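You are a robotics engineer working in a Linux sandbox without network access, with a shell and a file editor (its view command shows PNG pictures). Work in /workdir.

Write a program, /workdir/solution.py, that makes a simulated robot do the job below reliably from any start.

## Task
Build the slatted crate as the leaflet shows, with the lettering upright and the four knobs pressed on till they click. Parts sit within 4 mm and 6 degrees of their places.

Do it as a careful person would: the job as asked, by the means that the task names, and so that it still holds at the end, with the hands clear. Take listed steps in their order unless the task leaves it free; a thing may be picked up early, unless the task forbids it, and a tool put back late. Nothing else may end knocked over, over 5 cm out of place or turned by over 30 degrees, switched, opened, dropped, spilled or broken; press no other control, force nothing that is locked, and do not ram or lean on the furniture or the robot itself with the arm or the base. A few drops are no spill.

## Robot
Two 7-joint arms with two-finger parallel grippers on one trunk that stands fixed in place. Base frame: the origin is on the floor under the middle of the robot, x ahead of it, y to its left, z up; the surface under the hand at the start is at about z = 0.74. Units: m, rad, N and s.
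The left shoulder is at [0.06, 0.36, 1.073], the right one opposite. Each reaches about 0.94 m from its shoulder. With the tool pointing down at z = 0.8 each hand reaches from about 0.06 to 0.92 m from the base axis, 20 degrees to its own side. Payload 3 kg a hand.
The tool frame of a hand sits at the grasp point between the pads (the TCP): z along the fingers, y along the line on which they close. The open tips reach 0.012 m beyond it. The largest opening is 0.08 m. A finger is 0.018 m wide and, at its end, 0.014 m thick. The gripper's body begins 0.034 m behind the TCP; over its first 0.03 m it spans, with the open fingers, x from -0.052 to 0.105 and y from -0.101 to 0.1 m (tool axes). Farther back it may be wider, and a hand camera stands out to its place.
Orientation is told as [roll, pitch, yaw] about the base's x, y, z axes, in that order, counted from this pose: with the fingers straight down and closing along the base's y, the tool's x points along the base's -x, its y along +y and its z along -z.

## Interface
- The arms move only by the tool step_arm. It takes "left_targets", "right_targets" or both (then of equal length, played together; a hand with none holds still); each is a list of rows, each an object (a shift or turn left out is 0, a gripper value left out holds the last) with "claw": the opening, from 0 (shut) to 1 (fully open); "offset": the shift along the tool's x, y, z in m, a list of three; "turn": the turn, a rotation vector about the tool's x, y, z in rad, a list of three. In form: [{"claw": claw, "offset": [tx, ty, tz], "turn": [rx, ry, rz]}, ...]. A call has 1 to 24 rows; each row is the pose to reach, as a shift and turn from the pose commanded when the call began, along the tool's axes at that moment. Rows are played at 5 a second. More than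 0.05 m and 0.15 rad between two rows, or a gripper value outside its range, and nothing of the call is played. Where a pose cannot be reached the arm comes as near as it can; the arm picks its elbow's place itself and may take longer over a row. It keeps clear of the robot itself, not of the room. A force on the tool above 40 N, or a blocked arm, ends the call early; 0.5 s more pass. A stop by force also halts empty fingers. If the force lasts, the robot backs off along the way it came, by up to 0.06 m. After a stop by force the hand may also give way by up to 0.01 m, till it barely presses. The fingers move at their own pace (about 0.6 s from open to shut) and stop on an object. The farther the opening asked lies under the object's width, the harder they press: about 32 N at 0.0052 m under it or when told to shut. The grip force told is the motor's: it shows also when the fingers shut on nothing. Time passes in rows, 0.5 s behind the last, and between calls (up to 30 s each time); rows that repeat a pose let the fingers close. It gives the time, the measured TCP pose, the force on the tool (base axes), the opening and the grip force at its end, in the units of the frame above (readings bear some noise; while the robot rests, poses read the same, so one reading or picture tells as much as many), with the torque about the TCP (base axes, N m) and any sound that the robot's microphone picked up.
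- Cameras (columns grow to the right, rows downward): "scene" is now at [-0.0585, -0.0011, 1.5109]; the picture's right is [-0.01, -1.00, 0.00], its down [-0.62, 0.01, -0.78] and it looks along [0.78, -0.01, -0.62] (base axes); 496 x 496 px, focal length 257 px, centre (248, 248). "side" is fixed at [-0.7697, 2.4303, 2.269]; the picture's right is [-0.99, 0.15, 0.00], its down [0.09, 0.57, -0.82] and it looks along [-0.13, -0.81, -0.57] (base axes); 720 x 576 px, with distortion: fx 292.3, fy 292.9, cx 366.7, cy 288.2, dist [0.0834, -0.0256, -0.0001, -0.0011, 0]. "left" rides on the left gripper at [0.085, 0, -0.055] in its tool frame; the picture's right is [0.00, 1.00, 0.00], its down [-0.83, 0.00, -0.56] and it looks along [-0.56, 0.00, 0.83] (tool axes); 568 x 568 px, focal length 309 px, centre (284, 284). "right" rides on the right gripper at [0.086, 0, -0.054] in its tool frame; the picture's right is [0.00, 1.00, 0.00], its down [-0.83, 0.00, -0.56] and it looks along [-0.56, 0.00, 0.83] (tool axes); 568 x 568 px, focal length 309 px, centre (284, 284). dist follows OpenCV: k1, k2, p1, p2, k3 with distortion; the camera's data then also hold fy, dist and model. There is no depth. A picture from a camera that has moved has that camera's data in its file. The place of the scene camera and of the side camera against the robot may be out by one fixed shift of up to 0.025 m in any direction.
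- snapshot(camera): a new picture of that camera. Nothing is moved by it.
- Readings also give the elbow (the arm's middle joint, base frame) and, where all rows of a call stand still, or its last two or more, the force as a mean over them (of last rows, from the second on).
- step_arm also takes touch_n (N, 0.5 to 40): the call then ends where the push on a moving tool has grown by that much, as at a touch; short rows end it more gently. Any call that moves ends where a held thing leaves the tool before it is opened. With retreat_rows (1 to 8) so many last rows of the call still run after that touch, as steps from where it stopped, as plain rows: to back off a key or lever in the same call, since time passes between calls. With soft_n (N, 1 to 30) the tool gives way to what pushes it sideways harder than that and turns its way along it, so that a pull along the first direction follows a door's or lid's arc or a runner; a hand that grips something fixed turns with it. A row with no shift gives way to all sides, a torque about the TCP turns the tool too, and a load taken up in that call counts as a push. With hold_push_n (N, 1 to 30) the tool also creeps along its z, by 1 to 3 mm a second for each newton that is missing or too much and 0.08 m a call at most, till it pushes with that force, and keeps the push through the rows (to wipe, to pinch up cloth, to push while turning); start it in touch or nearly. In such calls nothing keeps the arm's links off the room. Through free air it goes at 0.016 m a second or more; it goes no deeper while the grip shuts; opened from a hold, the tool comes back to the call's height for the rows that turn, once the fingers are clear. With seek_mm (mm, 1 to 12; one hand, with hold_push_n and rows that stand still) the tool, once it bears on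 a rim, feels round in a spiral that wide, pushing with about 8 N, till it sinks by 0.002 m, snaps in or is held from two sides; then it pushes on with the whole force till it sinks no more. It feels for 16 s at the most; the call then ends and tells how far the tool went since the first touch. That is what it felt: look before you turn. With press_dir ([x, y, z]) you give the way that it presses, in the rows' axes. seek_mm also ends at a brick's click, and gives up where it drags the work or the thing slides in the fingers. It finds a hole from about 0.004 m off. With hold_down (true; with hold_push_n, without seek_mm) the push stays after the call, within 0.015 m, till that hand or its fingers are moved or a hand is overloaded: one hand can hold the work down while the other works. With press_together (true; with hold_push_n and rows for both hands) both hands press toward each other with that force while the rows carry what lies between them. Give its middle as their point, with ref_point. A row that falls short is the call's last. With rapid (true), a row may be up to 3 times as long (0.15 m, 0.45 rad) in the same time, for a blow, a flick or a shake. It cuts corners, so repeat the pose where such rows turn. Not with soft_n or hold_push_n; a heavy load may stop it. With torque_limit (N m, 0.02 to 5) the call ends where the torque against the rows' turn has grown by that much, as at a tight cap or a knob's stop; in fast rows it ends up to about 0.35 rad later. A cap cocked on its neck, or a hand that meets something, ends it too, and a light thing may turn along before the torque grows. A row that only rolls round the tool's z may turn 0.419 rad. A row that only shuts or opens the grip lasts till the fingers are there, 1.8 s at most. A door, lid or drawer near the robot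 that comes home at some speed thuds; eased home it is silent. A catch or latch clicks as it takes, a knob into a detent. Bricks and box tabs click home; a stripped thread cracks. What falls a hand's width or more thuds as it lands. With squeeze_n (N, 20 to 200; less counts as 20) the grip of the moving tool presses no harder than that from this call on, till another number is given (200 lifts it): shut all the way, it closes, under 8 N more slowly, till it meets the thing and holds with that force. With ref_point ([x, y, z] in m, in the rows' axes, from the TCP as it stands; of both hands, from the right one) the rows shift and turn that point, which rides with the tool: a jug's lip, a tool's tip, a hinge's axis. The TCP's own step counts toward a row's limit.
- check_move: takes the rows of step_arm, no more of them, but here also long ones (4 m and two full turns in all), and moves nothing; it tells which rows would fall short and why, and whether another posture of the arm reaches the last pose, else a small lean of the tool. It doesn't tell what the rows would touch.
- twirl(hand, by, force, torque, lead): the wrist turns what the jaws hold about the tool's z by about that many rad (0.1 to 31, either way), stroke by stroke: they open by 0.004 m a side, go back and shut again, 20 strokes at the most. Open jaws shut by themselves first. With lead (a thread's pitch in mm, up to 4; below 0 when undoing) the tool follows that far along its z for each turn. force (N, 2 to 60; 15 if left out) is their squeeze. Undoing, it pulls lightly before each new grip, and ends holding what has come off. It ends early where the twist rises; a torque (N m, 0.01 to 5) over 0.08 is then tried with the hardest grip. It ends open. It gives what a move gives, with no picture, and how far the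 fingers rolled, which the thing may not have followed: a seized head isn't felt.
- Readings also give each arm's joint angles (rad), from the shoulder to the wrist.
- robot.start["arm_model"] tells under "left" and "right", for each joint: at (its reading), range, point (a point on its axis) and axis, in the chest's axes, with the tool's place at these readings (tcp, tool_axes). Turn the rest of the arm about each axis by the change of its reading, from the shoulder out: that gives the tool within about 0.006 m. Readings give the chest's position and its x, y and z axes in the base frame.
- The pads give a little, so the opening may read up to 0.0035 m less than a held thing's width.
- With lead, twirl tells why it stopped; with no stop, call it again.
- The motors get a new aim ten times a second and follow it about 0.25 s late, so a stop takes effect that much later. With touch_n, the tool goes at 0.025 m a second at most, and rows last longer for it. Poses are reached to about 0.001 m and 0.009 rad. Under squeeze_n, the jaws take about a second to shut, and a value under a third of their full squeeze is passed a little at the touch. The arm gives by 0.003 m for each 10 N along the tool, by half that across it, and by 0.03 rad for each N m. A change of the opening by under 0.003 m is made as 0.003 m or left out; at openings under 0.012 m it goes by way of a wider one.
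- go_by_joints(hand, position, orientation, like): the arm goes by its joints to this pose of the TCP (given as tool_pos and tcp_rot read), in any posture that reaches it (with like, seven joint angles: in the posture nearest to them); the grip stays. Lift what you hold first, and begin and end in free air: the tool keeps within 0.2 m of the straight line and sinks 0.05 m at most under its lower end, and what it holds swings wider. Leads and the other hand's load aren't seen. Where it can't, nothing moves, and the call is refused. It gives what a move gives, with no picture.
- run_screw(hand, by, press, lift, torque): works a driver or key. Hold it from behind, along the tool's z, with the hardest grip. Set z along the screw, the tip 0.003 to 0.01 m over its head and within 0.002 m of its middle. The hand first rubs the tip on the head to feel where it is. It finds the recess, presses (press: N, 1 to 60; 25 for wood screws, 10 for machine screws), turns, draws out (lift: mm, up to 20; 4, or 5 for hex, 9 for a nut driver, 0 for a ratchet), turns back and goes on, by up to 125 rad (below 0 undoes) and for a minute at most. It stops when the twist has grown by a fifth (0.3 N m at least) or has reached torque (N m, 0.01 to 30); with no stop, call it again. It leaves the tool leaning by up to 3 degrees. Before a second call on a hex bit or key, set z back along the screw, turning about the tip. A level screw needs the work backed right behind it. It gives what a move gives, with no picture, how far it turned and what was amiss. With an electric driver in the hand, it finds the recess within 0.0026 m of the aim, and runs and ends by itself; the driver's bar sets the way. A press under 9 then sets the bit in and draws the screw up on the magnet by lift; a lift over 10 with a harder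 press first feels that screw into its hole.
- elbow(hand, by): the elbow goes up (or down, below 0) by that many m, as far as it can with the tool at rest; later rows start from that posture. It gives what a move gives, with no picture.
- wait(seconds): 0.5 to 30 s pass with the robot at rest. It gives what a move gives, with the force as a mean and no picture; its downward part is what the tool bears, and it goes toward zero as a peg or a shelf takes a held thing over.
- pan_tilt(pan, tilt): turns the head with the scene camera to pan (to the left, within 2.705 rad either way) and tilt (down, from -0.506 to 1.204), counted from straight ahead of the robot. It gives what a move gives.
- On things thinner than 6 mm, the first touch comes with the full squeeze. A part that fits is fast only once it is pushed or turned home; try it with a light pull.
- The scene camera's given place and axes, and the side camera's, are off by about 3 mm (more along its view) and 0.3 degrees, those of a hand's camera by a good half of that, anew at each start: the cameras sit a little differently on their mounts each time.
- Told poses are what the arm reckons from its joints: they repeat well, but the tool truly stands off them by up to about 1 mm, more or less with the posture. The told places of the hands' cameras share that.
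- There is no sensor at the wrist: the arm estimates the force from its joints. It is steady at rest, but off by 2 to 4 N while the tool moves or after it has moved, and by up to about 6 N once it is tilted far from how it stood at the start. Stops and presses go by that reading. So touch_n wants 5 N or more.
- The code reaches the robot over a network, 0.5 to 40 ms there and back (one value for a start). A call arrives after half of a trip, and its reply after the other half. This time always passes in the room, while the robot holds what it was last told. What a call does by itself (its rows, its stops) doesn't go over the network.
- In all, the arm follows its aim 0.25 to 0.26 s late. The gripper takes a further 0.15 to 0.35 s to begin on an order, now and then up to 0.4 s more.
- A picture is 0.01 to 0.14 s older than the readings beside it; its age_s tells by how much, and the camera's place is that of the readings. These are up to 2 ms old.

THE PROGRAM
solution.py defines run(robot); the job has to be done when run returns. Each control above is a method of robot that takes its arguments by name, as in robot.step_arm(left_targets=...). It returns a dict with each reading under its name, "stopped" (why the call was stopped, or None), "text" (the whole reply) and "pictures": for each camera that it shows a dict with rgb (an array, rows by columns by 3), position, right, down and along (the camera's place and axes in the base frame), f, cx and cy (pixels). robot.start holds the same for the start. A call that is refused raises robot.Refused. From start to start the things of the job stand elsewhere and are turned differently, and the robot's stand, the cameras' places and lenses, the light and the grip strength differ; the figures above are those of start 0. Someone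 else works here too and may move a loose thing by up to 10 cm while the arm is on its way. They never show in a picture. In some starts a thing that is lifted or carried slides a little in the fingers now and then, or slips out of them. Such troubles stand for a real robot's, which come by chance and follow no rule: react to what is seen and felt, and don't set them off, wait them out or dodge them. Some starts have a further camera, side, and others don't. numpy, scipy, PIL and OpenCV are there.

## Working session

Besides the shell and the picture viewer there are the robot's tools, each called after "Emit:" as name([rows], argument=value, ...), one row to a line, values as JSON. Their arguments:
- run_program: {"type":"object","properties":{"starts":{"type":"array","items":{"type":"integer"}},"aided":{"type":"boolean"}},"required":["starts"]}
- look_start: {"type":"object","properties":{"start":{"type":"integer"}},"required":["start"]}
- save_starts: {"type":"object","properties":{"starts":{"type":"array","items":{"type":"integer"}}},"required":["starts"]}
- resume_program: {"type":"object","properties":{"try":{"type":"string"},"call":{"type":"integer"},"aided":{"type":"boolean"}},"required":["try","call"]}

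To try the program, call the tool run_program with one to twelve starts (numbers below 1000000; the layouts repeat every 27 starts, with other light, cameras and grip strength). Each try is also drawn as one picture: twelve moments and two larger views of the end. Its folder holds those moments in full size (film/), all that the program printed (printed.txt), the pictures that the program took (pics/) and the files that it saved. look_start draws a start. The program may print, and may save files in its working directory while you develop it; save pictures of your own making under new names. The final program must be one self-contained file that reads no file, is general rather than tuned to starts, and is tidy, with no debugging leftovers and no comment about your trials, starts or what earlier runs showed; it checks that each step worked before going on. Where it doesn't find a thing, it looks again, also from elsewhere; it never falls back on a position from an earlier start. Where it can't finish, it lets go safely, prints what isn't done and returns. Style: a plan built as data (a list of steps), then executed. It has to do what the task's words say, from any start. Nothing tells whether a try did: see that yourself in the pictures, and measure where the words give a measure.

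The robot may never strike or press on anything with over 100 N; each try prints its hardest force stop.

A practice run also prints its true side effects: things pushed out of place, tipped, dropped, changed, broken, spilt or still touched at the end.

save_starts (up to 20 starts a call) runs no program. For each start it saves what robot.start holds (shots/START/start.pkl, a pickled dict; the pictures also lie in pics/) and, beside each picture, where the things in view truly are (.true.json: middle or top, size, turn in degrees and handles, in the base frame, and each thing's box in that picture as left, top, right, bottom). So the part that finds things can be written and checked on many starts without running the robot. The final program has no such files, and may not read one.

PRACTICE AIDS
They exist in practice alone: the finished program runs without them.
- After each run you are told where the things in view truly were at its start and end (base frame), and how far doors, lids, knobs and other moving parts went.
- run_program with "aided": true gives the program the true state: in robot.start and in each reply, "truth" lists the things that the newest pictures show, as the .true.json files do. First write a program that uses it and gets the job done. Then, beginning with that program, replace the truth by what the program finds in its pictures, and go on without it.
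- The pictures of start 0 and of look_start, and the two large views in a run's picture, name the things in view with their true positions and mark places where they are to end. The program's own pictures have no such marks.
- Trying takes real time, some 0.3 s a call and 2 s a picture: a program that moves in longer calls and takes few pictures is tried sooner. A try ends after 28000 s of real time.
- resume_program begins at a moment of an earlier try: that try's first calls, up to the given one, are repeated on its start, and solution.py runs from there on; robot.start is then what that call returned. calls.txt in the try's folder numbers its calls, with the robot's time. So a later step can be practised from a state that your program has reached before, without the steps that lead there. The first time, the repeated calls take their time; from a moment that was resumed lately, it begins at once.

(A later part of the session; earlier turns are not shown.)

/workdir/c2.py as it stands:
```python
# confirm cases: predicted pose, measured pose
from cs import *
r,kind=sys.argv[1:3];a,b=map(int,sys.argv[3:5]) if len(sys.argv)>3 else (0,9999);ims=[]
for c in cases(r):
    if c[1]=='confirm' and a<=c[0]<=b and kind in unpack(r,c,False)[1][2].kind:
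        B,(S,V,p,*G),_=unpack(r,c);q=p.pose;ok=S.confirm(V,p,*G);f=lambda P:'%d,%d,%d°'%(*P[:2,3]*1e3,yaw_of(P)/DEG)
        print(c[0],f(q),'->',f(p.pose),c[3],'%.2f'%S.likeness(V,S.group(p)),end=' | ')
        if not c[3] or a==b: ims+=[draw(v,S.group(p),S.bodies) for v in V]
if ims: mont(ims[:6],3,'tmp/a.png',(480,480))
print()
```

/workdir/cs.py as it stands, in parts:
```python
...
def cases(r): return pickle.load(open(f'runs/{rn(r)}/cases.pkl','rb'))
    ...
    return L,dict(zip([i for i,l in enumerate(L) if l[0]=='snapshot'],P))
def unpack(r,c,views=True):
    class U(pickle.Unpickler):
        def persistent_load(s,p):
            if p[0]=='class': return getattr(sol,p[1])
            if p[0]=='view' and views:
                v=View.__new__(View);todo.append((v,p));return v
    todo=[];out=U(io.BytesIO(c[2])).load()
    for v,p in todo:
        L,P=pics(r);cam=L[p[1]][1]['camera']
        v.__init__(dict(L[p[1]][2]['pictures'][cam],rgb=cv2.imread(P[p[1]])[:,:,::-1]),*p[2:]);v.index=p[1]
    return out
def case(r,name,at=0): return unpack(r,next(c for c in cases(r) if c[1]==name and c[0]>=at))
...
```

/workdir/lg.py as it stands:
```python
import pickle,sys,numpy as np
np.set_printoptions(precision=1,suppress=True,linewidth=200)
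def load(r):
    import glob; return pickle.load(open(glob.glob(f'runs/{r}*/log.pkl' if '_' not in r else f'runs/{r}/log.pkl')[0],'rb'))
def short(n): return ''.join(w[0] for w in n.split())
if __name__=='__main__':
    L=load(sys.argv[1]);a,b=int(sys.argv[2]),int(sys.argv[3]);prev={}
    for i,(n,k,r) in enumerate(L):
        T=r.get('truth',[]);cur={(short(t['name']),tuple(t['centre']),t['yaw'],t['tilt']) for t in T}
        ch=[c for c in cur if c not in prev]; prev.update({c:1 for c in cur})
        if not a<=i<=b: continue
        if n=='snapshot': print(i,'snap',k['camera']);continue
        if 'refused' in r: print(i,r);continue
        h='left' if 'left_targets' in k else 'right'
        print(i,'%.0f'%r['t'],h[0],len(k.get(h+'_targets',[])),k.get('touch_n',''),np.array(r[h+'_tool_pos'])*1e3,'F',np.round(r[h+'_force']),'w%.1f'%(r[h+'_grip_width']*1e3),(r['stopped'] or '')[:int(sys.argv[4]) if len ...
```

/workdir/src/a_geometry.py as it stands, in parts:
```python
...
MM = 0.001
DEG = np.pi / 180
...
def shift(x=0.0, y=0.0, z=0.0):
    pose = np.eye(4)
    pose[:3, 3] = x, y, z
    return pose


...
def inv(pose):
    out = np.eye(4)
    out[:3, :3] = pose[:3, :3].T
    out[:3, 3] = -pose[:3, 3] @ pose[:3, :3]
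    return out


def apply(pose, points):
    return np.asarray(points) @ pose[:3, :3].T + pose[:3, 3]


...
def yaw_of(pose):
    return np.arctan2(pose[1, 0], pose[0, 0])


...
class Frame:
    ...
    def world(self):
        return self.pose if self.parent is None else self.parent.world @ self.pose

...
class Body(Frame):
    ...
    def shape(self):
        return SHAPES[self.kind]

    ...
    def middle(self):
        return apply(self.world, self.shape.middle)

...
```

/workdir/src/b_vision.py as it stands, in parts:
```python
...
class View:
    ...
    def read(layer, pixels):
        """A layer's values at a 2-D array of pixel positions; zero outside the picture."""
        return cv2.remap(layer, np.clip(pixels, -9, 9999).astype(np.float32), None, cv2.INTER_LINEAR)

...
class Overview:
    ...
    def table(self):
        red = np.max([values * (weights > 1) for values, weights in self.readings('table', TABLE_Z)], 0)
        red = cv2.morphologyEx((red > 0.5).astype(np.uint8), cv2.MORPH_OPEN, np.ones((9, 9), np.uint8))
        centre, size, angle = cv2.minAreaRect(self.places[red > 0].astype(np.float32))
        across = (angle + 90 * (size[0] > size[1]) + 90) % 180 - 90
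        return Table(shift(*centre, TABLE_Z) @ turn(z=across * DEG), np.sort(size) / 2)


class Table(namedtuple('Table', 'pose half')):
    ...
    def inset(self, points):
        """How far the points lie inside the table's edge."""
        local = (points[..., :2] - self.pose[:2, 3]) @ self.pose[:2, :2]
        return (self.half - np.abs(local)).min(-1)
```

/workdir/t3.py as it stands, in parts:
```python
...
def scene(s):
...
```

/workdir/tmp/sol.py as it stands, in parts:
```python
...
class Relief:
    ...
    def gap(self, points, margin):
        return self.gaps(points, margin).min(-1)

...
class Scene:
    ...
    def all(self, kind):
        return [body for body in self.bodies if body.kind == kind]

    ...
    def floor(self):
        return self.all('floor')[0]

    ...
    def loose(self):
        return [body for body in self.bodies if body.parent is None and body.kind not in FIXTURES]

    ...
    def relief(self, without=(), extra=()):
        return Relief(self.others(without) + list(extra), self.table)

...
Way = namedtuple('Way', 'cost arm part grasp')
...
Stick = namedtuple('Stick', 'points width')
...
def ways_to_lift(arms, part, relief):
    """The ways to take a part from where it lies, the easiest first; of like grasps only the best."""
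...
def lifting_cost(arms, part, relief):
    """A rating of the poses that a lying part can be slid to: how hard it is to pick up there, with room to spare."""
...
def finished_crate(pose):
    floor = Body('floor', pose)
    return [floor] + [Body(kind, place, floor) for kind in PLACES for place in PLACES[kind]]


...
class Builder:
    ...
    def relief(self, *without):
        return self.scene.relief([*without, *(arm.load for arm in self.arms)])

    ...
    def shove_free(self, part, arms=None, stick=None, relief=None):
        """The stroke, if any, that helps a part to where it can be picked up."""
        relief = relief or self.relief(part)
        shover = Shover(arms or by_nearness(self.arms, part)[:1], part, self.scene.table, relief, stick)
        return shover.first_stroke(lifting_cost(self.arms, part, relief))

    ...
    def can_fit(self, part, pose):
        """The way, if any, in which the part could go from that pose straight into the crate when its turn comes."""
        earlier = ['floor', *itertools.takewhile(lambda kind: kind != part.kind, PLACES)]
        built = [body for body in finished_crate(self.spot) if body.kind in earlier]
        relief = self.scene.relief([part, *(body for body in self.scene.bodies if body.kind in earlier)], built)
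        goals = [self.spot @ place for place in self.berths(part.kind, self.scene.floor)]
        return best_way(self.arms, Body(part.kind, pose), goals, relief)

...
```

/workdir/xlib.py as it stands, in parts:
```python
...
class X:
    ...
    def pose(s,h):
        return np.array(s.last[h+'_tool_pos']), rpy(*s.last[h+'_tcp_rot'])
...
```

Emit:
run_program(starts=[83,84,198,199,201,202,207,209,211,212])

```text
start 83: the program ran to its end; ended at 1045 s after 487 calls; force stops 0; side effects: none; picture: runs/028_start83/film.png
truly, at the start (base frame, m): slatted crate floor middle [0.716, 0.139, 0.752], turned -84.0 degrees; corner post middle [0.796, -0.116, 0.81], turned -90.0 degrees; corner post middle [0.796, -0.182, 0.81], turned -90.0 degrees; corner post middle [0.796, -0.248, 0.81], turned -90.0 degrees; corner post middle [0.796, -0.314, 0.81], turned -90.0 degrees; long plain slat middle [0.586, 0.419, 0.766], turned -85.0 degrees; long plain slat middle [0.623, 0.423, 0.766], turned -85.0 degrees; long green slat middle [0.661, 0.426, 0.766], turned -85.0 degrees; long green slat middle [0.699, 0.429, 0.766], turned -85.0 degrees; short plain slat middle [0.824, 0.449, 0.766], turned -102.0 degrees; short plain slat middle [0.861, 0.44, 0.766], turned -102.0 degrees; short green slat middle [0.898, 0.432, 0.766], turned -102.0 degrees; short green slat middle [0.935, 0.424, 0.766], turned -102.0 degrees; carrying bar middle [0.579, -0.266, 0.746], turned 46.0 degrees; carrying bar middle [0.714, -0.148, 0.746], turned -102.0 degrees; post knob middle [0.561, 0.05, 0.75], turned -112.0 degrees
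truly, at the end (base frame, m): slatted crate floor middle [0.654, 0.044, 0.752], turned -68.0 degrees; corner post middle [0.627, -0.084, 0.81], turned -68.0 degrees; corner post middle [0.545, 0.116, 0.81], turned -68.0 degrees; corner post middle [0.762, -0.029, 0.81], turned -158.0 degrees; corner post middle [0.68, 0.171, 0.81], turned -158.0 degrees; long plain slat middle [0.587, 0.015, 0.786], turned -68.0 degrees; long plain slat middle [0.721, 0.071, 0.786], turned -67.0 degrees; long green slat middle [0.587, 0.015, 0.83], turned -68.0 degrees; long green slat middle [0.721, 0.071, 0.83], turned -67.0 degrees; short plain slat middle [0.612, 0.143, 0.786], turned 22.0 degrees; short plain slat middle [0.695, -0.056, 0.786], turned -158.0 degrees; short green slat middle [0.695, -0.056, 0.83], turned -158.0 degrees; short green slat middle [0.612, 0.143, 0.83], turned -158.0 degrees; carrying bar middle [0.695, -0.056, 0.859], turned 22.0 degrees; carrying bar middle [0.613, 0.144, 0.859], turned 23.0 degrees; post knob middle [0.68, 0.171, 0.876], turned -172.0 degrees
make room for the crate: the knob slipped out of the fingers
fit post 2: the post slipped out of the fingers
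The crate is built.

start 84: the program ran to its end; ended at 1136 s after 527 calls; force stops 0; side effects: none; picture: runs/028_start84/film.png
truly, at the start (base frame, m): slatted crate floor middle [0.673, 0.097, 0.752], turned -178.0 degrees; corner post middle [0.797, -0.11, 0.81], turned -91.0 degrees; corner post middle [0.796, -0.176, 0.81], turned -91.0 degrees; corner post middle [0.795, -0.242, 0.81], turned -91.0 degrees; corner post middle [0.793, -0.308, 0.81], turned -91.0 degrees; long plain slat middle [0.583, 0.426, 0.766], turned -84.0 degrees; long plain slat middle [0.621, 0.429, 0.766], turned -84.0 degrees; long green slat middle [0.659, 0.433, 0.766], turned -84.0 degrees; long green slat middle [0.696, 0.437, 0.766], turned -84.0 degrees; short plain slat middle [0.832, 0.427, 0.766], turned -83.0 degrees; short plain slat middle [0.869, 0.431, 0.766], turned -83.0 degrees; short green slat middle [0.907, 0.436, 0.766], turned -83.0 degrees; short green slat middle [0.945, 0.441, 0.766], turned -83.0 degrees; carrying bar middle [0.653, -0.189, 0.746], turned -101.0 degrees; carrying bar middle [0.719, -0.211, 0.746], turned -92.0 degrees; post knob middle [0.857, -0.216, 0.75], turned 45.0 degrees
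truly, at the end (base frame, m): slatted crate floor middle [0.636, 0.019, 0.752], turned -179.0 degrees; corner post middle [0.742, 0.093, 0.81], turned -89.0 degrees; corner post middle [0.529, -0.057, 0.81], turned 91.0 degrees; corner post middle [0.526, 0.089, 0.81], turned -89.0 degrees; corner post middle [0.745, -0.052, 0.81], turned -89.0 degrees; long plain slat middle [0.635, 0.091, 0.786], turned 1.0 degrees; long plain slat middle [0.637, -0.054, 0.786], turned 1.0 degrees; long green slat middle [0.637, -0.054, 0.83], turned 1.0 degrees; long green slat middle [0.635, 0.091, 0.83], turned 1.0 degrees; short plain slat middle [0.744, 0.021, 0.786], turned -89.0 degrees; short plain slat middle [0.528, 0.016, 0.786], turned -89.0 degrees; short green slat middle [0.744, 0.021, 0.83], turned -89.0 degrees; short green slat middle [0.528, 0.016, 0.83], turned -89.0 degrees; carrying bar middle [0.744, 0.021, 0.859], turned -89.0 degrees; carrying bar middle [0.528, 0.017, 0.859], turned -89.0 degrees; post knob middle [0.742, 0.093, 0.876], turned 104.0 degrees
fit post 1: the right hand met something on its way
fit post 1: the post slipped out of the fingers
fit long green slat 1: the long green slat slipped out of the fingers
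fit short green slat 2: the short green slat slipped out of the fingers
fit short green slat 2: the short green slat slipped out of the fingers
The crate is built.

start 198: the program ran to its end; ended at 1400 s after 614 calls; force stops 0; side effects: none; picture: runs/028_start198/film.png
truly, at the start (base frame, m): slatted crate floor middle [0.707, 0.026, 0.752], turned -88.0 degrees; corner post middle [0.787, -0.156, 0.81], turned -91.0 degrees; corner post middle [0.785, -0.222, 0.81], turned -91.0 degrees; corner post middle [0.784, -0.288, 0.81], turned -91.0 degrees; corner post middle [0.782, -0.354, 0.81], turned -91.0 degrees; long plain slat middle [0.571, 0.337, 0.766], turned -105.0 degrees; long plain slat middle [0.608, 0.327, 0.766], turned -105.0 degrees; long green slat middle [0.644, 0.318, 0.766], turned -105.0 degrees; long green slat middle [0.681, 0.308, 0.766], turned -105.0 degrees; short plain slat middle [0.802, 0.416, 0.766], turned -127.0 degrees; short plain slat middle [0.832, 0.393, 0.766], turned -127.0 degrees; short green slat middle [0.862, 0.37, 0.766], turned -127.0 degrees; short green slat middle [0.892, 0.347, 0.766], turned -127.0 degrees; carrying bar middle [0.623, -0.393, 0.746], turned -65.0 degrees; carrying bar middle [0.718, -0.227, 0.746], turned -92.0 degrees; post knob middle [0.566, 0.1, 0.75], turned 58.0 degrees
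truly, at the end (base frame, m): slatted crate floor middle [0.638, -0.001, 0.752], turned -73.0 degrees; corner post middle [0.676, 0.123, 0.81], turned 17.0 degrees; corner post middle [0.599, -0.126, 0.81], turned -73.0 degrees; corner post middle [0.537, 0.081, 0.81], turned -74.0 degrees; corner post middle [0.739, -0.084, 0.81], turned -73.0 degrees; long plain slat middle [0.568, -0.022, 0.786], turned -73.0 degrees; long plain slat middle [0.708, 0.02, 0.786], turned -73.0 degrees; long green slat middle [0.568, -0.022, 0.83], turned -73.0 degrees; long green slat middle [0.708, 0.02, 0.83], turned -73.0 degrees; short plain slat middle [0.669, -0.104, 0.786], turned -163.0 degrees; short plain slat middle [0.607, 0.103, 0.786], turned -163.0 degrees; short green slat middle [0.607, 0.103, 0.83], turned -163.0 degrees; short green slat middle [0.669, -0.104, 0.83], turned 17.0 degrees; carrying bar middle [0.668, -0.104, 0.859], turned -163.0 degrees; carrying bar middle [0.607, 0.103, 0.859], turned -163.0 degrees; post knob middle [0.537, 0.081, 0.876], turned 49.0 degrees
fit short plain slat 2: the short plain slat slipped out of the fingers
fit short plain slat 2: the fingers did not close on the short plain slat
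fit short plain slat 2: the fingers did not close on the short plain slat
fit short plain slat 2: the fingers did not close on the short plain slat
fit short plain slat 2: the short rack is not where it was
fit bar 2: the bar is not where it was
fit knob 2: the knob is not where it was
The crate is built.

start 199: the program ran to its end; ended at 813 s after 389 calls; force stops 0; side effects: none; picture: runs/028_start199/film.png
truly, at the start (base frame, m): slatted crate floor middle [0.721, -0.005, 0.752], turned -110.0 degrees; corner post middle [0.834, -0.242, 0.81], turned -87.0 degrees; corner post middle [0.838, -0.307, 0.81], turned -87.0 degrees; corner post middle [0.841, -0.373, 0.81], turned -87.0 degrees; corner post middle [0.844, -0.439, 0.81], turned -87.0 degrees; long plain slat middle [0.621, 0.288, 0.766], turned -91.0 degrees; long plain slat middle [0.659, 0.288, 0.766], turned -91.0 degrees; long green slat middle [0.697, 0.287, 0.766], turned -91.0 degrees; long green slat middle [0.735, 0.286, 0.766], turned -91.0 degrees; short plain slat middle [0.783, 0.36, 0.766], turned -90.0 degrees; short plain slat middle [0.821, 0.36, 0.766], turned -90.0 degrees; short green slat middle [0.859, 0.359, 0.766], turned -90.0 degrees; short green slat middle [0.897, 0.359, 0.766], turned -90.0 degrees; carrying bar middle [0.64, -0.516, 0.746], turned -98.0 degrees; carrying bar middle [0.605, -0.311, 0.746], turned -88.0 degrees; post knob middle [0.684, -0.328, 0.75], turned -61.0 degrees
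truly, at the end (base frame, m): slatted crate floor middle [0.663, -0.002, 0.752], turned -89.0 degrees; corner post middle [0.739, -0.109, 0.81], turned -89.0 degrees; corner post middle [0.593, -0.112, 0.81], turned -88.0 degrees; corner post middle [0.588, 0.104, 0.81], turned -89.0 degrees; corner post middle [0.734, 0.107, 0.81], turned -89.0 degrees; long plain slat middle [0.737, -0.001, 0.786], turned -89.0 degrees; long plain slat middle [0.591, -0.004, 0.786], turned -89.0 degrees; long green slat middle [0.591, -0.004, 0.83], turned -89.0 degrees; long green slat middle [0.736, -0.001, 0.83], turned -88.0 degrees; short plain slat middle [0.666, -0.11, 0.786], turned -179.0 degrees; short plain slat middle [0.661, 0.106, 0.786], turned 1.0 degrees; short green slat middle [0.661, 0.106, 0.83], turned 1.0 degrees; short green slat middle [0.666, -0.11, 0.83], turned 1.0 degrees; carrying bar middle [0.66, 0.106, 0.859], turned -179.0 degrees; carrying bar middle [0.666, -0.11, 0.859], turned -178.0 degrees; post knob middle [0.739, -0.109, 0.876], turned -59.0 degrees
fit post 1: the post rack did not follow the hand
The crate is built.

start 201: the program ran to its end; ended at 775 s after 373 calls; force stops 1, the hardest at 40 N; side effects: none; picture: runs/028_start201/film.png
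truly, at the start (base frame, m): slatted crate floor middle [0.672, 0.015, 0.752], turned -92.0 degrees; corner post middle [0.733, -0.241, 0.81], turned -85.0 degrees; corner post middle [0.739, -0.307, 0.81], turned -85.0 degrees; corner post middle [0.745, -0.373, 0.81], turned -85.0 degrees; corner post middle [0.751, -0.439, 0.81], turned -85.0 degrees; long plain slat middle [0.572, 0.344, 0.766], turned -101.0 degrees; long plain slat middle [0.609, 0.337, 0.766], turned -101.0 degrees; long green slat middle [0.646, 0.33, 0.766], turned -101.0 degrees; long green slat middle [0.684, 0.323, 0.766], turned -101.0 degrees; short plain slat middle [0.803, 0.335, 0.766], turned -87.0 degrees; short plain slat middle [0.841, 0.337, 0.766], turned -87.0 degrees; short green slat middle [0.879, 0.339, 0.766], turned -87.0 degrees; short green slat middle [0.917, 0.341, 0.766], turned -87.0 degrees; carrying bar middle [0.524, -0.269, 0.746], turned 91.0 degrees; carrying bar middle [0.864, -0.375, 0.746], turned -96.0 degrees; post knob middle [0.643, -0.347, 0.75], turned 113.0 degrees
truly, at the end (base frame, m): slatted crate floor middle [0.625, -0.003, 0.752], turned -86.0 degrees; corner post middle [0.706, -0.105, 0.81], turned -85.0 degrees; corner post middle [0.56, -0.116, 0.81], turned -86.0 degrees; corner post middle [0.545, 0.099, 0.81], turned -87.0 degrees; corner post middle [0.69, 0.11, 0.81], turned -86.0 degrees; long plain slat middle [0.552, -0.009, 0.786], turned -86.0 degrees; long plain slat middle [0.698, 0.002, 0.786], turned -86.0 degrees; long green slat middle [0.553, -0.008, 0.83], turned -86.0 degrees; long green slat middle [0.698, 0.003, 0.83], turned -86.0 degrees; short plain slat middle [0.633, -0.111, 0.786], turned 4.0 degrees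; short plain slat middle [0.617, 0.104, 0.786], turned 4.0 degrees; short green slat middle [0.618, 0.104, 0.83], turned 4.0 degrees; short green slat middle [0.634, -0.111, 0.83], turned 4.0 degrees; carrying bar middle [0.634, -0.111, 0.859], turned 4.0 degrees; carrying bar middle [0.617, 0.104, 0.859], turned -176.0 degrees; post knob middle [0.56, -0.116, 0.876], turned -153.0 degrees
The crate is built.

start 202: the program ran to its end; ended at 1184 s after 550 calls; force stops 0; side effects: none; picture: runs/028_start202/film.png
truly, at the start (base frame, m): slatted crate floor middle [0.715, 0.019, 0.752], turned -92.0 degrees; corner post middle [0.79, -0.215, 0.81], turned -87.0 degrees; corner post middle [0.794, -0.281, 0.81], turned -87.0 degrees; corner post middle [0.797, -0.347, 0.81], turned -87.0 degrees; corner post middle [0.801, -0.413, 0.81], turned -87.0 degrees; long plain slat middle [0.581, 0.353, 0.766], turned -96.0 degrees; long plain slat middle [0.619, 0.35, 0.766], turned -96.0 degrees; long green slat middle [0.657, 0.346, 0.766], turned -96.0 degrees; long green slat middle [0.695, 0.342, 0.766], turned -96.0 degrees; short plain slat middle [0.815, 0.364, 0.766], turned -74.0 degrees; short plain slat middle [0.852, 0.375, 0.766], turned -74.0 degrees; short green slat middle [0.888, 0.386, 0.766], turned -74.0 degrees; short green slat middle [0.925, 0.397, 0.766], turned -74.0 degrees; carrying bar middle [0.536, 0.009, 0.746], turned -84.0 degrees; carrying bar middle [0.681, -0.239, 0.746], turned -109.0 degrees; post knob middle [0.581, -0.312, 0.75], turned -64.0 degrees
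truly, at the end (base frame, m): slatted crate floor middle [0.637, -0.01, 0.752], turned -78.0 degrees; corner post middle [0.588, -0.131, 0.81], turned -78.0 degrees; corner post middle [0.543, 0.08, 0.81], turned -78.0 degrees; corner post middle [0.731, -0.1, 0.81], turned -77.0 degrees; corner post middle [0.685, 0.111, 0.81], turned 12.0 degrees; long plain slat middle [0.708, 0.006, 0.786], turned -78.0 degrees; long plain slat middle [0.565, -0.025, 0.786], turned -78.0 degrees; long green slat middle [0.566, -0.026, 0.83], turned -78.0 degrees; long green slat middle [0.708, 0.006, 0.83], turned -78.0 degrees; short plain slat middle [0.66, -0.116, 0.786], turned -168.0 degrees; short plain slat middle [0.615, 0.095, 0.786], turned 12.0 degrees; short green slat middle [0.66, -0.116, 0.83], turned 12.0 degrees; short green slat middle [0.615, 0.096, 0.83], turned -168.0 degrees; carrying bar middle [0.614, 0.095, 0.859], turned 12.0 degrees; carrying bar middle [0.66, -0.115, 0.859], turned -167.0 degrees; post knob middle [0.731, -0.1, 0.876], turned -82.0 degrees
fit long plain slat 1: the long plain slat has shifted in the fingers
fit knob 4: no knob is within reach
fit knob 4: no knob is within reach
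fit knob 4: no knob is within reach
fit knob 4: no knob is within reach
fit knob 4: no knob is within reach
fit knob 4: no knob is within reach
fit knob 4: no knob is within reach
fit knob 4: no knob is within reach
fit knob 4: no knob is within reach
Not done: fit knob 4, put the racks back

start 207: the program ran to its end; ended at 829 s after 394 calls; force stops 0; side effects: none; picture: runs/028_start207/film.png
truly, at the start (base frame, m): slatted crate floor middle [0.671, 0.042, 0.752], turned 97.0 degrees; corner post middle [0.783, -0.159, 0.81], turned -87.0 degrees; corner post middle [0.787, -0.225, 0.81], turned -87.0 degrees; corner post middle [0.79, -0.291, 0.81], turned -87.0 degrees; corner post middle [0.794, -0.356, 0.81], turned -87.0 degrees; long plain slat middle [0.586, 0.376, 0.766], turned -89.0 degrees; long plain slat middle [0.624, 0.376, 0.766], turned -89.0 degrees; long green slat middle [0.661, 0.377, 0.766], turned -89.0 degrees; long green slat middle [0.699, 0.378, 0.766], turned -89.0 degrees; short plain slat middle [0.8, 0.365, 0.766], turned -90.0 degrees; short plain slat middle [0.838, 0.365, 0.766], turned -90.0 degrees; short green slat middle [0.876, 0.365, 0.766], turned -90.0 degrees; short green slat middle [0.914, 0.365, 0.766], turned -90.0 degrees; carrying bar middle [0.662, -0.417, 0.746], turned 88.0 degrees; carrying bar middle [0.875, -0.286, 0.746], turned -81.0 degrees; post knob middle [0.566, -0.256, 0.75], turned 61.0 degrees
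truly, at the end (base frame, m): slatted crate floor middle [0.611, -0.004, 0.752], turned 91.0 degrees; corner post middle [0.683, 0.105, 0.81], turned 0.0 degrees; corner post middle [0.686, -0.111, 0.81], turned -180.0 degrees; corner post middle [0.537, 0.103, 0.81], turned -89.0 degrees; corner post middle [0.54, -0.113, 0.81], turned -90.0 degrees; long plain slat middle [0.539, -0.005, 0.786], turned -89.0 degrees; long plain slat middle [0.685, -0.003, 0.786], turned -89.0 degrees; long green slat middle [0.539, -0.004, 0.83], turned -89.0 degrees; long green slat middle [0.685, -0.003, 0.83], turned -89.0 degrees; short plain slat middle [0.613, -0.113, 0.786], turned 1.0 degrees; short plain slat middle [0.611, 0.104, 0.786], turned 1.0 degrees; short green slat middle [0.611, 0.104, 0.83], turned 1.0 degrees; short green slat middle [0.614, -0.112, 0.83], turned 0.0 degrees; carrying bar middle [0.613, -0.112, 0.859], turned 0.0 degrees; carrying bar middle [0.61, 0.104, 0.859], turned -179.0 degrees; post knob middle [0.54, -0.113, 0.876], turned 62.0 degrees
fit bar 1: the bar is not where it was
fit bar 1: the bar is not where it was
The crate is built.

start 209: the program ran to its end; ended at 821 s after 406 calls; force stops 0; side effects: none; picture: runs/028_start209/film.png
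truly, at the start (base frame, m): slatted crate floor middle [0.713, 0.023, 0.752], turned -89.0 degrees; corner post middle [0.796, -0.166, 0.81], turned -90.0 degrees; corner post middle [0.796, -0.232, 0.81], turned -90.0 degrees; corner post middle [0.796, -0.298, 0.81], turned -90.0 degrees; corner post middle [0.796, -0.364, 0.81], turned -90.0 degrees; long plain slat middle [0.568, 0.37, 0.766], turned -83.0 degrees; long plain slat middle [0.606, 0.375, 0.766], turned -83.0 degrees; long green slat middle [0.643, 0.38, 0.766], turned -83.0 degrees; long green slat middle [0.681, 0.385, 0.766], turned -83.0 degrees; short plain slat middle [0.756, 0.343, 0.766], turned -76.0 degrees; short plain slat middle [0.793, 0.353, 0.766], turned -76.0 degrees; short green slat middle [0.829, 0.362, 0.766], turned -76.0 degrees; short green slat middle [0.866, 0.371, 0.766], turned -76.0 degrees; carrying bar middle [0.656, -0.444, 0.746], turned 166.0 degrees; carrying bar middle [0.708, -0.262, 0.746], turned 81.0 degrees; post knob middle [0.615, -0.251, 0.75], turned 135.0 degrees
truly, at the end (base frame, m): slatted crate floor middle [0.626, -0.014, 0.752], turned -89.0 degrees; corner post middle [0.556, -0.124, 0.81], turned -88.0 degrees; corner post middle [0.702, -0.12, 0.81], turned -89.0 degrees; corner post middle [0.551, 0.092, 0.81], turned -88.0 degrees; corner post middle [0.696, 0.096, 0.81], turned 1.0 degrees; long plain slat middle [0.553, -0.016, 0.786], turned -89.0 degrees; long plain slat middle [0.699, -0.012, 0.786], turned 91.0 degrees; long green slat middle [0.553, -0.016, 0.83], turned -89.0 degrees; long green slat middle [0.699, -0.012, 0.83], turned -89.0 degrees; short plain slat middle [0.629, -0.122, 0.786], turned 2.0 degrees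; short plain slat middle [0.624, 0.094, 0.786], turned 2.0 degrees; short green slat middle [0.63, -0.122, 0.83], turned 2.0 degrees; short green slat middle [0.624, 0.094, 0.83], turned 1.0 degrees; carrying bar middle [0.628, -0.122, 0.859], turned -179.0 degrees; carrying bar middle [0.623, 0.094, 0.859], turned 2.0 degrees; post knob middle [0.556, -0.124, 0.876], turned 136.0 degrees
The crate is built.

start 211: the program ran to its end; ended at 898 s after 429 calls; force stops 0; side effects: none; picture: runs/028_start211/film.png
truly, at the start (base frame, m): slatted crate floor middle [0.706, 0.145, 0.752], turned 7.0 degrees; corner post middle [0.767, -0.153, 0.81], turned -89.0 degrees; corner post middle [0.769, -0.219, 0.81], turned -89.0 degrees; corner post middle [0.77, -0.285, 0.81], turned -89.0 degrees; corner post middle [0.772, -0.351, 0.81], turned -89.0 degrees; long plain slat middle [0.623, 0.405, 0.766], turned -104.0 degrees; long plain slat middle [0.66, 0.396, 0.766], turned -104.0 degrees; long green slat middle [0.696, 0.387, 0.766], turned -104.0 degrees; long green slat middle [0.733, 0.377, 0.766], turned -104.0 degrees; short plain slat middle [0.839, 0.364, 0.766], turned -91.0 degrees; short plain slat middle [0.876, 0.364, 0.766], turned -91.0 degrees; short green slat middle [0.914, 0.363, 0.766], turned -91.0 degrees; short green slat middle [0.952, 0.362, 0.766], turned -91.0 degrees; carrying bar middle [0.712, -0.142, 0.746], turned -90.0 degrees; carrying bar middle [0.65, -0.272, 0.746], turned -92.0 degrees; post knob middle [0.766, -0.02, 0.75], turned 44.0 degrees
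truly, at the end (base frame, m): slatted crate floor middle [0.659, 0.017, 0.752], turned 89.0 degrees; corner post middle [0.729, -0.093, 0.81], turned -2.0 degrees; corner post middle [0.583, -0.09, 0.81], turned -92.0 degrees; corner post middle [0.588, 0.126, 0.81], turned -91.0 degrees; corner post middle [0.734, 0.123, 0.81], turned -91.0 degrees; long plain slat middle [0.732, 0.016, 0.786], turned -91.0 degrees; long plain slat middle [0.586, 0.018, 0.786], turned -91.0 degrees; long green slat middle [0.586, 0.019, 0.83], turned -91.0 degrees; long green slat middle [0.732, 0.015, 0.83], turned -91.0 degrees; short plain slat middle [0.657, -0.091, 0.786], turned -1.0 degrees; short plain slat middle [0.661, 0.125, 0.786], turned -1.0 degrees; short green slat middle [0.657, -0.092, 0.83], turned -1.0 degrees; short green slat middle [0.662, 0.125, 0.83], turned -1.0 degrees; carrying bar middle [0.657, -0.091, 0.859], turned 179.0 degrees; carrying bar middle [0.66, 0.124, 0.859], turned 179.0 degrees; post knob middle [0.583, -0.09, 0.876], turned 46.0 degrees
fit bar 1: the bar is not where it was
The crate is built.

start 212: the program ran to its end; ended at 853 s after 397 calls; force stops 0; side effects: none; picture: runs/028_start212/film.png
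truly, at the start (base frame, m): slatted crate floor middle [0.69, 0.186, 0.752], turned -94.0 degrees; corner post middle [0.796, -0.066, 0.81], turned -90.0 degrees; corner post middle [0.796, -0.132, 0.81], turned -90.0 degrees; corner post middle [0.796, -0.198, 0.81], turned -90.0 degrees; corner post middle [0.796, -0.264, 0.81], turned -90.0 degrees; long plain slat middle [0.582, 0.476, 0.766], turned -82.0 degrees; long plain slat middle [0.62, 0.481, 0.766], turned -82.0 degrees; long green slat middle [0.657, 0.486, 0.766], turned -82.0 degrees; long green slat middle [0.695, 0.491, 0.766], turned -82.0 degrees; short plain slat middle [0.826, 0.447, 0.766], turned -96.0 degrees; short plain slat middle [0.863, 0.443, 0.766], turned -96.0 degrees; short green slat middle [0.901, 0.439, 0.766], turned -96.0 degrees; short green slat middle [0.939, 0.435, 0.766], turned -96.0 degrees; carrying bar middle [0.731, -0.225, 0.746], turned -95.0 degrees; carrying bar middle [0.649, -0.327, 0.746], turned 97.0 degrees; post knob middle [0.672, -0.004, 0.75], turned -34.0 degrees
truly, at the end (base frame, m): slatted crate floor middle [0.642, 0.049, 0.752], turned -79.0 degrees; corner post middle [0.694, 0.168, 0.81], turned -79.0 degrees; corner post middle [0.734, -0.044, 0.81], turned -170.0 degrees; corner post middle [0.59, -0.071, 0.81], turned -80.0 degrees; corner post middle [0.551, 0.142, 0.81], turned -79.0 degrees; long plain slat middle [0.571, 0.035, 0.786], turned -80.0 degrees; long plain slat middle [0.714, 0.062, 0.786], turned -80.0 degrees; long green slat middle [0.571, 0.035, 0.83], turned -80.0 degrees; long green slat middle [0.714, 0.062, 0.83], turned -80.0 degrees; short plain slat middle [0.663, -0.058, 0.786], turned 11.0 degrees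; short plain slat middle [0.623, 0.155, 0.786], turned -169.0 degrees; short green slat middle [0.663, -0.058, 0.83], turned -169.0 degrees; short green slat middle [0.622, 0.155, 0.83], turned -169.0 degrees; carrying bar middle [0.622, 0.155, 0.859], turned -169.0 degrees; carrying bar middle [0.662, -0.058, 0.859], turned 10.0 degrees; post knob middle [0.734, -0.044, 0.876], turned 6.0 degrees
The crate is built.
```

```bash
cd /workdir; python c3.py 202 0 700; echo; python c2.py 202 knob 0 700
```

```text
l^b(535,8,745) 25:>(723,573 0°) r^k(545,-143,750) 38:>(598,-376 0°) | 44:P1 r^ >f | 84:P2 r^ >f | 101:P3 r^ >f r^ 125:rpushk(929,-218,750)-55+31 >p r^ 151:rpushk(877,-187,750)-13+7 >p | 170:P4 r^ >f | 187:LPS1 l^ 194:>f! | 200:LPS1 >l l^ >f | 227:LPS2 l^ >f | 245:SPS1 l^ >f | 273:SPS2 l^ >f | 292:LGS1 l^ >f | 309:LGS2 l^ >f | 326:SGS1 l^ >f | 344:SGS2 l^ >f | 362:B1 l^b(723,573,746) >f | 380:B2 r^b(680,-238,746) >f | 397:K1 r^k(581,-311,750) >f | 413:K2 r^k(598,-376,750) >f | 429:K3 r^k(605,-233,750) >f | 445:K4 445:make_way=0.00 445:make_way=0.00 445:make_way=0.00 445:make_way=0.00 458:track=0.89 | 458:K4 458:make_way=0.00 458:make_way=0.00 458:make_way=0.00 458:make_way=0.00 471:track=0.90 | 471:K4 471:make_way=0.00 471:make_way=0.00 471:make_way=0.00 471:make_way=0.00 484:track=0.90 | 484:K4 484:make_way=0.00 484:make_way=0.00 484:make_way=0.00 484:make_way=0.00 497:track=0.91 | 497:K4 497:make_way=0.00 497:make_way=0.00 497:make_way=0.00 497:make_way=0.00 510:track=0.90 | 510:K4 510:make_way=0.00 510:make_way=0.00 510:make_way=0.00 510:make_way=0.00 523:track=0.88 | 523:K4 523:make_way=0.00 523:make_way=0.00 523:make_way=0.00 523:make_way=0.00 536:track=0.90 | 536:K4 536:make_way=0.00 536:make_way=0.00 536:make_way=0.00 536:make_way=0.00 549:track=0.91 | 549:K4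 549:make_way=0.00 549:make_way=0.00 549:make_way=0.00 549:make_way=0.00 

34 545,-143,0° -> 545,-144,0° True 0.86 | 127 929,-218,0° -> 929,-217,0° True 0.88 | 135 873,-187,0° -> 877,-187,0° True 0.87 | 153 877,-187,0° -> 877,-187,0° True 0.81 | 161 863,-179,0° -> 868,-175,0° True 0.85 | 400 581,-311,0° -> 581,-311,0° True 0.80 | 416 598,-376,-60° -> 598,-377,-60° True 0.80 | 432 605,-233,0° -> 605,-233,0° True 0.83 | 
```

```bash
cd /workdir && cat lay.py | head -40; cat c8.py; python - <<'E'
from cs import *
for at in (0,400):
    B,a,k=case('202','fit_part',at)
    print(at,[(lg.short(b.kind),(b.middle/MM).round().tolist(),round(yaw_of(b.pose)/DEG)) for b in B.scene.bodies if b.parent is None])
E
```

```text
# approximate full layouts (truth + what the start pictures show), for offline planning tests
from load import *
out={}
for s in range(27):
    st=pickle.load(open(f'shots/{s}/start.pkl','rb'));V=[]
    for c in('scene','left','right'):
        p=st['pictures'][c];C=np.eye(4);C[:3,:3]=Rotation.from_matrix(np.c_[p['right'],p['down'],p['along']]).as_matrix();C[:3,3]=p['position']
        m=NOMINAL_MOUNT if c!='scene' else shift(z=1)
        V.append(View(p,Frame(C@inv(m)),Frame(m),0.08))
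    V[0].clear*=20
    S=Scene();S.table=Overview(V).table();S.table=Table(S.table.pose,np.array([0.245,0.625]));T=truth(s)
    def g(n): return np.array([t['centre'] for t in T if n in t['name']])
    def add(kind,c,yaw):
        k=as_delivered(kind);k[0].pose=shift(*c[:2])@turn(z=yaw)@k[0].pose;S.bodies+=k
    for t in T:
        for kind in('floor','bar','knob'):
            if kind in t['name']: add(kind,t['centre'],t['yaw']*DEG)
    P=g('corner post');d=P[P[:,1].argmax()]-P[P[:,1].argmin()];add('post rack',P.mean(0),np.arctan2(d[1],d[0]))
    for L in('long','short'):
        a,b=g(L+' plain').mean(0),g(L+' green').mean(0);d=b-a;add(L+' rack',(a+b)/2,np.arctan2(d[1],d[0])-np.pi/2)
    S.discover(V,'leaflet')
    for i in range(3):
        O=Overview(V,S.bodies);k=as_delivered('knob');sc,k[0].pose=O.find(k,[0],1,S.table.inset(O.places)>0.01)[0]
        if sc>0.3 and k[0].pose[1,3]<0.25: S.bodies+=k
    L=inv(S.table.pose)@S.all('leaflet')[0].pose
    print(s,len(T),(S.table.pose[:2,3]*1e3).round(),round(yaw_of(S.table.pose)/DEG),'leaf',(L[:2,3]*1e3).round(),round(yaw_of(L)/DEG),'knobs',len(S.all('knob')),end=' | ')
    out[s]=(S.table.pose,[(b.kind,b.pose) for b in S.bodies if b.parent is None])
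pickle.dump(out,open('tmp/layouts.pkl','wb'))
from cs import *
ims=[]
for k in PLACES:
    C=finished_crate(shift(.6,0,TABLE_Z));o=[]
    for b in [x for x in C if x.kind==k]:
        s=b.shape;P=apply(b.world,s.core[np.linspace(0,len(s.core)-1,40).astype(int)]);o.append(sum(within([x],P).mean()/(.17 if x.kind in PLACES else .45) for x in C if x is not b))
    if len(sys.argv)<2: print(k,max(o))
for r in sys.argv[1:]:
    for c in cases(r):
        if c[1]=='track_down':
            B,(S,V,p,rad),_=unpack(r,c);q=p.middle;t=time.time();L=S.track_down(V,p,rad);H=Hunt(V,p.shape,S.bodies);print(r,c[0],p.kind,len(V),rad,'%.2f -> %.2f H%.2f'%(c[3],L,H.score(p.world[None])[0]),(p.middle*1e3).round(),'%.2f t%d'%(p.world[2,2],time.time()-t),flush=True)
0 [('f', [714.0, 19.0, 752.0], 88), ('l', [916.0, 51.0, 885.0], 2), ('pr', [796.0, -314.0, 752.0], -87), ('lr', [638.0, 348.0, 748.0], -96), ('sr', [870.0, 381.0, 748.0], -73), ('b', [681.0, -238.0, 746.0], 71), ('b', [723.0, 573.0, 746.0], 150), ('k', [581.0, -312.0, 750.0], 0), ('k', [598.0, -377.0, 750.0], -60), ('k', [606.0, -233.0, 750.0], -1), ('k', [929.0, -219.0, 750.0], 1)]
400 [('f', [637.0, -10.0, 752.0], 102), ('l', [916.0, 51.0, 885.0], 2), ('pr', [774.0, -345.0, 752.0], -73), ('lr', [638.0, 348.0, 747.0], -96), ('sr', [831.0, 379.0, 748.0], -50), ('k', [598.0, -377.0, 750.0], -60), ('k', [606.0, -233.0, 750.0], -1), ('k', [868.0, -176.0, 750.0], 1)]
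```

```bash
cd /workdir && python - <<'E'
from cs import *
for name,at in (('fit_part',170),('fit_part',187),('fit_part',445),('fit_part',458)):
    B,a,k=case('202',name,at);S=B.scene
    kn=[b for b in S.loose() if b.middle[0]>0.8][0]
    posts=[p for p in S.all('post') if p.parent is not S.floor]
    crate=finished_crate(S.floor.pose)
    print(at,(kn.middle/MM).round(1),kn.pose[2,2],'now',lifting_cost(B.arms,kn,B.relief(kn,*posts))(kn.pose),'crate',lifting_cost(B.arms,kn,S.relief([kn,*posts],crate))(kn.pose),[ (w.arm.name,round(w.cost,1)) for w in itertools.islice(ways_to_lift(B.arms,kn,S.relief([kn,*posts],crate)),8)], (S.all('post rack')[0].middle/MM).round())
    print('  tilts',[round(np.degrees(np.arccos(-(kn.world@w.grasp.pose)[2,2]))) for w in itertools.islice(ways_to_lift(B.arms,kn,S.relief([kn,*posts],crate)),8)], B.can_fit(kn,kn.pose) is not None)
E
python - <<'E'
import cv2,glob,os,numpy as np
P=sorted(glob.glob('/workdir/runs/028_start202/pics/*.png'),key=lambda f:int(os.path.basename(f).split('_')[0]))
cv2.imwrite('/workdir/tmp/a.png',np.hstack([cv2.resize(cv2.imread(p)[::-1,::-1],(450,450)) for p in P[-5::2]]))
E
```

```text
170 [ 868.3 -175.8  750.3] 0.9999999997392425 now inf crate inf [] [ 773. -345.  752.]
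  tilts [] False
187 [ 868.3 -175.8  750.3] 0.9999999997392425 now inf crate inf [] [ 774. -345.  752.]
  tilts [] False
445 [ 868.3 -175.8  750.3] 0.9999999997392425 now inf crate inf [] [ 774. -345.  752.]
  tilts [] False
458 [ 868.4 -175.6  749.6] 0.9976007982268416 now inf crate inf [] [ 774. -345.  752.]
  tilts [] False
```

View /workdir/tmp/a.png

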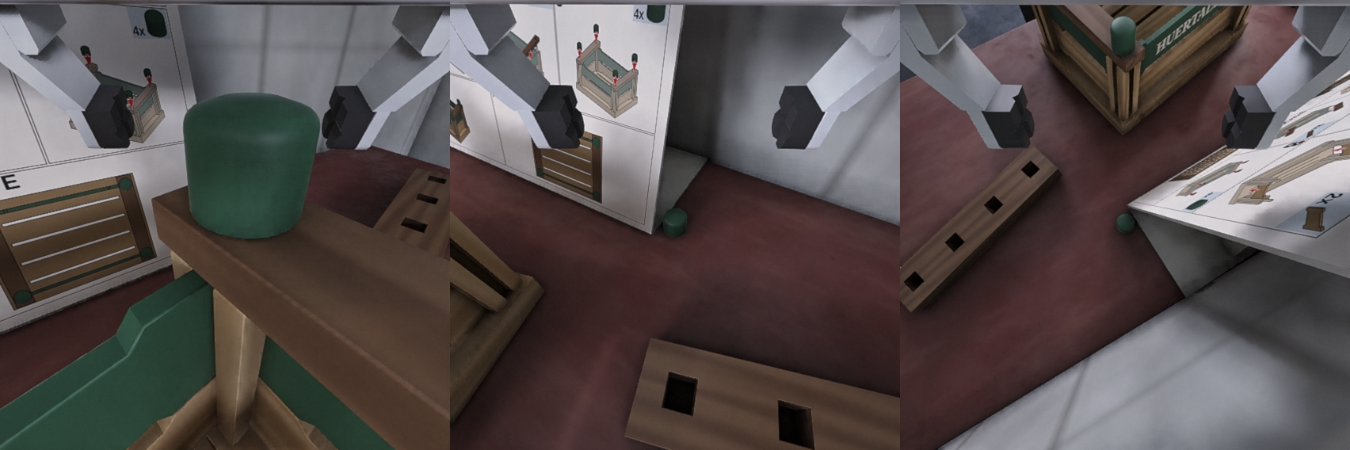

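```bash
cd /workdir && cat dr.py; cat par.sh dry.sh; python - <<'E'
from cs import *
B,a,k=case('202','fit_part',458);S=B.scene
print(S.table.pose[:2,3],S.table.half,yaw_of(S.table.pose)/DEG,apply(S.all('leaflet')[0].pose,[[0,-.21,0],[.15,-.21,0]]))
E
```

```text
from load import *
def drops():
    return [dict(d,run=f[5:15]) for f in sorted(glob.glob('runs/*/drops.pkl')) for d in pickle.load(open(f,'rb'))]
def setup(d):
    S=Scene();S.table=Table(*d['table']);S.bodies=[Body(k,p) for k,p,_ in d['bodies']]
    for b,(_,_,i) in zip(S.bodies,d['bodies']): b.parent=None if i is None else S.bodies[i]
    V=[View(p,Frame(t),Frame(m),[Body(k,w) for k,w in h]) for p,t,m,h in d['views']]
    return S,V
if __name__=='__main__':
    D=drops();ims=[]
    for n,d in enumerate(D):
        p=min(d['views'],key=lambda v:v[0]['along'][2])[0];im=np.ascontiguousarray(p['rgb'][::-1,::-1,::-1]);cv2.putText(im,f"{n} {d['kind']}",(5,40),0,1.3,(0,0,255),3);ims.append(im)
    mont(ims,6,'tmp/a.png',(300,300))
# par.sh MODE N... : t4.py on two cores
cd /workdir; export OMP_NUM_THREADS=1 OPENBLAS_NUM_THREADS=1; m=$1; shift; python load.py; echo "$@" | tr ' ' '\n' | KEEP=1 xargs -P2 -I{} python t4.py $m {} 2>&1 | sort -n -s
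cd /workdir; export OMP_NUM_THREADS=1 OPENBLAS_NUM_THREADS=1; python t4.py $(seq 0 2 26) > tmp/o1 & sleep 2; python t4.py $(seq 1 2 26) > tmp/o2; wait; cat tmp/o1 tmp/o2 | sort -n
[0.7 0. ] [0.2 0.6] 0.0 [[ 0.8 -0.2  0.7]
 [ 1.  -0.2  0.7]]
```

```bash
cd /workdir && for s in 90 91 110 111 83 84 198 209; do echo "== $s"; python c3.py $s 0 900 | grep -o "[0-9]*:[lr]pushk[^ ]*\|[lr]^k([89][^ ]*" | tr '\n' ' '; echo; done
```

```text
== 90

== 91

== 110

== 111

== 83
185:rpushk(922,-205,750)-90+51 r^k(833,-153,750) 
== 84
r^k(857,-216,750) 
== 198
120:rpushk(913,-232,750)+13-7 133:rpushk(929,-236,750)+6-23 150:rpushk(935,-255,750)+0-103 r^k(936,-356,750) r^k(823,-475,750) 
== 209
112:rpushk(900,-219,750)-27+15 122:rpushk(874,-205,750)-54+14 132:rpushk(822,-191,750)+8-30 r^k(831,-225,750) Traceback (most recent call last):
  File "/workdir/c3.py", line 9, in <module>
    B,args,_=unpack(r,c,False)
             ~~~~~~^^^^^^^^^^^
  File "/workdir/cs.py", line 18, in unpack
    todo=[];out=U(io.BytesIO(c[2])).load()
                ~~~~~~~~~~~~~~~~~~~~~~~~^^
TypeError: Way.__new__() takes 5 positional arguments but 6 were given
Traceback (most recent call last):
  File "/workdir/c3.py", line 9, in <module>
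    B,args,_=unpack(r,c,False)
             ~~~~~~^^^^^^^^^^^
  File "/workdir/cs.py", line 18, in unpack
    todo=[];out=U(io.BytesIO(c[2])).load()
                ~~~~~~~~~~~~~~~~~~~~~~~~^^
TypeError: Way.__new__() takes 5 positional arguments but 6 were given
Traceback (most recent call last):
  File "/workdir/c3.py", line 9, in <module>
    B,args,_=unpack(r,c,False)
             ~~~~~~^^^^^^^^^^^
  File "/workdir/cs.py", line 18, in unpack
    todo=[];out=U(io.BytesIO(c[2])).load()
                ~~~~~~~~~~~~~~~~~~~~~~~~^^
TypeError: Way.__new__() takes 5 positional arguments but 6 were given
Traceback (most recent call last):
  File "/workdir/c3.py", line 9, in <module>
    B,args,_=unpack(r,c,False)
             ~~~~~~^^^^^^^^^^^
  File "/workdir/cs.py", line 18, in unpack
    todo=[];out=U(io.BytesIO(c[2])).load()
                ~~~~~~~~~~~~~~~~~~~~~~~~^^
TypeError: Way.__new__() takes 5 positional arguments but 6 were given
```

```bash
cd /workdir && python - <<'E'
s=open('cs.py').read()
s=s.replace("            if p[0]=='class': return getattr(sol,p[1])","            if p[0]=='class': return OldWay if p[1]=='Way' else getattr(sol,p[1])")
s=s.replace("def unpack(","class OldWay(sol.Way):\n    def __new__(c,*a): return sol.Way(*a[:4])\ndef unpack(")
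open('cs.py','w').write(s)
E
cat > c17.py <<'E'
# Monte Carlo of freeing a knob near the leaflet, with scatter
from cs import *
from multiprocessing import Pool
def one(a):
    r,seed=a;rng=np.random.default_rng(seed);t0=time.time()
    c=[c for c in cases(r) if c[1]=='shove'][0];c=[x for x in cases(r) if x[1]=='pick_up' and x[0]<c[0]][-1]
    B,_,_=unpack(r,c,False);S=B.scene
    part=max([b for b in S.loose() if b.kind=='knob'],key=lambda b:b.middle[0]+b.middle[1]);leaf=S.all('leaflet')[0]
    while seed:
        p=apply(leaf.pose,[rng.uniform(-.03,.1),-.21-rng.uniform(.03,.09),0]);part.pose[:2,3]=p[:2]
        if B.relief(part).gap(part.skin+[0,0,.003],.01)>0 and S.table.inset(p)>.035: break
    rel=lambda:'(%d,%d)'%tuple((apply(inv(leaf.pose),part.middle)[:2]+[0,.21])/MM)
    crate=finished_crate(S.floor.pose);post=[p for p in S.all('post') if p.parent is not S.floor][0];out=[rel()];held=None
    def push(way,tag):
        part.pose=shift(*rng.normal(0,.003,2))@way.goal;out.append(tag+rel())
    def stick(w): return B.shove_free(part,[w.arm],Stick(apply(inv(w.grasp.held),post.shape.skin),w.grasp.width),S.relief([part,post],crate)) if w.grasp.cost<.7 else None
    for _ in range(6):
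        relief=B.relief(part,post)
        if lifting_cost(B.arms,part,relief)(part.pose)<9 or B.shove_free(part,relief=relief): break
        for held in [held]*bool(held)+list(ways_to_lift(B.arms,post,B.relief(post))):
            way=stick(held)
            if way: push(way,'s');break
        else: out.append('nostick');break
    relief=S.relief([part,post,*S.loose()],crate);ok=False
    for _ in range(6):
        if any(ways_to_lift(B.arms,part,relief)): ok=True;break
        way=B.shove_free(part,relief=relief)
        if not way: break
        push(way,'f')
    return r,seed,'ok' if ok else 'FAIL','%ds'%(time.time()-t0),*out
if __name__=='__main__':
    a,b=map(int,sys.argv[1:3]);n=0
    for x in Pool(2).imap(one,[(r,s) for r in sys.argv[3:] for s in range(a,b)]): print(*x,flush=True)
E
OMP_NUM_THREADS=1 timeout 570 python c17.py 0 10 202 198 209 83
```

```text
202 0 ok 1s (80,-60) s(26,-27) s(-40,-6)
202 1 ok 0s (36,-87)
202 2 ok 0s (4,-47)
202 3 ok 0s (-18,-44)
202 4 ok 2s (92,-60) s(101,-74) s(94,-170) s(42,-117)
202 5 ok 0s (74,-78) s(-14,-23)
202 6 FAIL 0s (39,-50)
202 7 ok 0s (51,-83) s(-11,-49)
202 8 ok 0s (12,-89)
202 9 ok 2s (83,-47) s(83,-68) s(85,-141) s(64,-118)
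198 0 ok 0s (-135,738)
198 1 ok 0s (36,-87)
198 2 ok 0s (4,-47)
198 3 FAIL 1s (32,-39) s(45,-33) nostick
198 4 ok 0s (25,-77)
198 5 ok 0s (74,-78) s(25,-48)
198 6 ok 0s (39,-50) s(32,-66)
198 7 ok 0s (51,-83)
198 8 ok 0s (12,-89)
198 9 ok 0s (48,-76)
209 0 ok 1s (62,-43) s(34,-28) s(-10,-16) s(-2,-46)
209 1 ok 0s (36,-87)
209 2 ok 0s (4,-47)
209 3 ok 0s (74,-64) s(73,-113)
209 4 ok 1s (92,-60) s(102,-73) s(99,-178)
209 5 ok 0s (74,-78) s(24,-50)
209 6 FAIL 0s (39,-50)
209 7 ok 0s (51,-83)
209 8 ok 0s (12,-89)
209 9 ok 2s (83,-47) s(92,-53) s(111,-108) s(115,-243) s(52,-358)
83 0 ok 0s (-293,334)
83 1 ok 0s (36,-87)
83 2 ok 0s (4,-47)
83 3 ok 0s (-18,-44)
83 4 FAIL 0s (92,-60) nostick
83 5 ok 0s (37,-47)
83 6 ok 0s (39,-50) s(18,-43)
83 7 FAIL 1s (70,-43) nostick
83 8 ok 0s (12,-89)
83 9 FAIL 0s (83,-47) nostick
```

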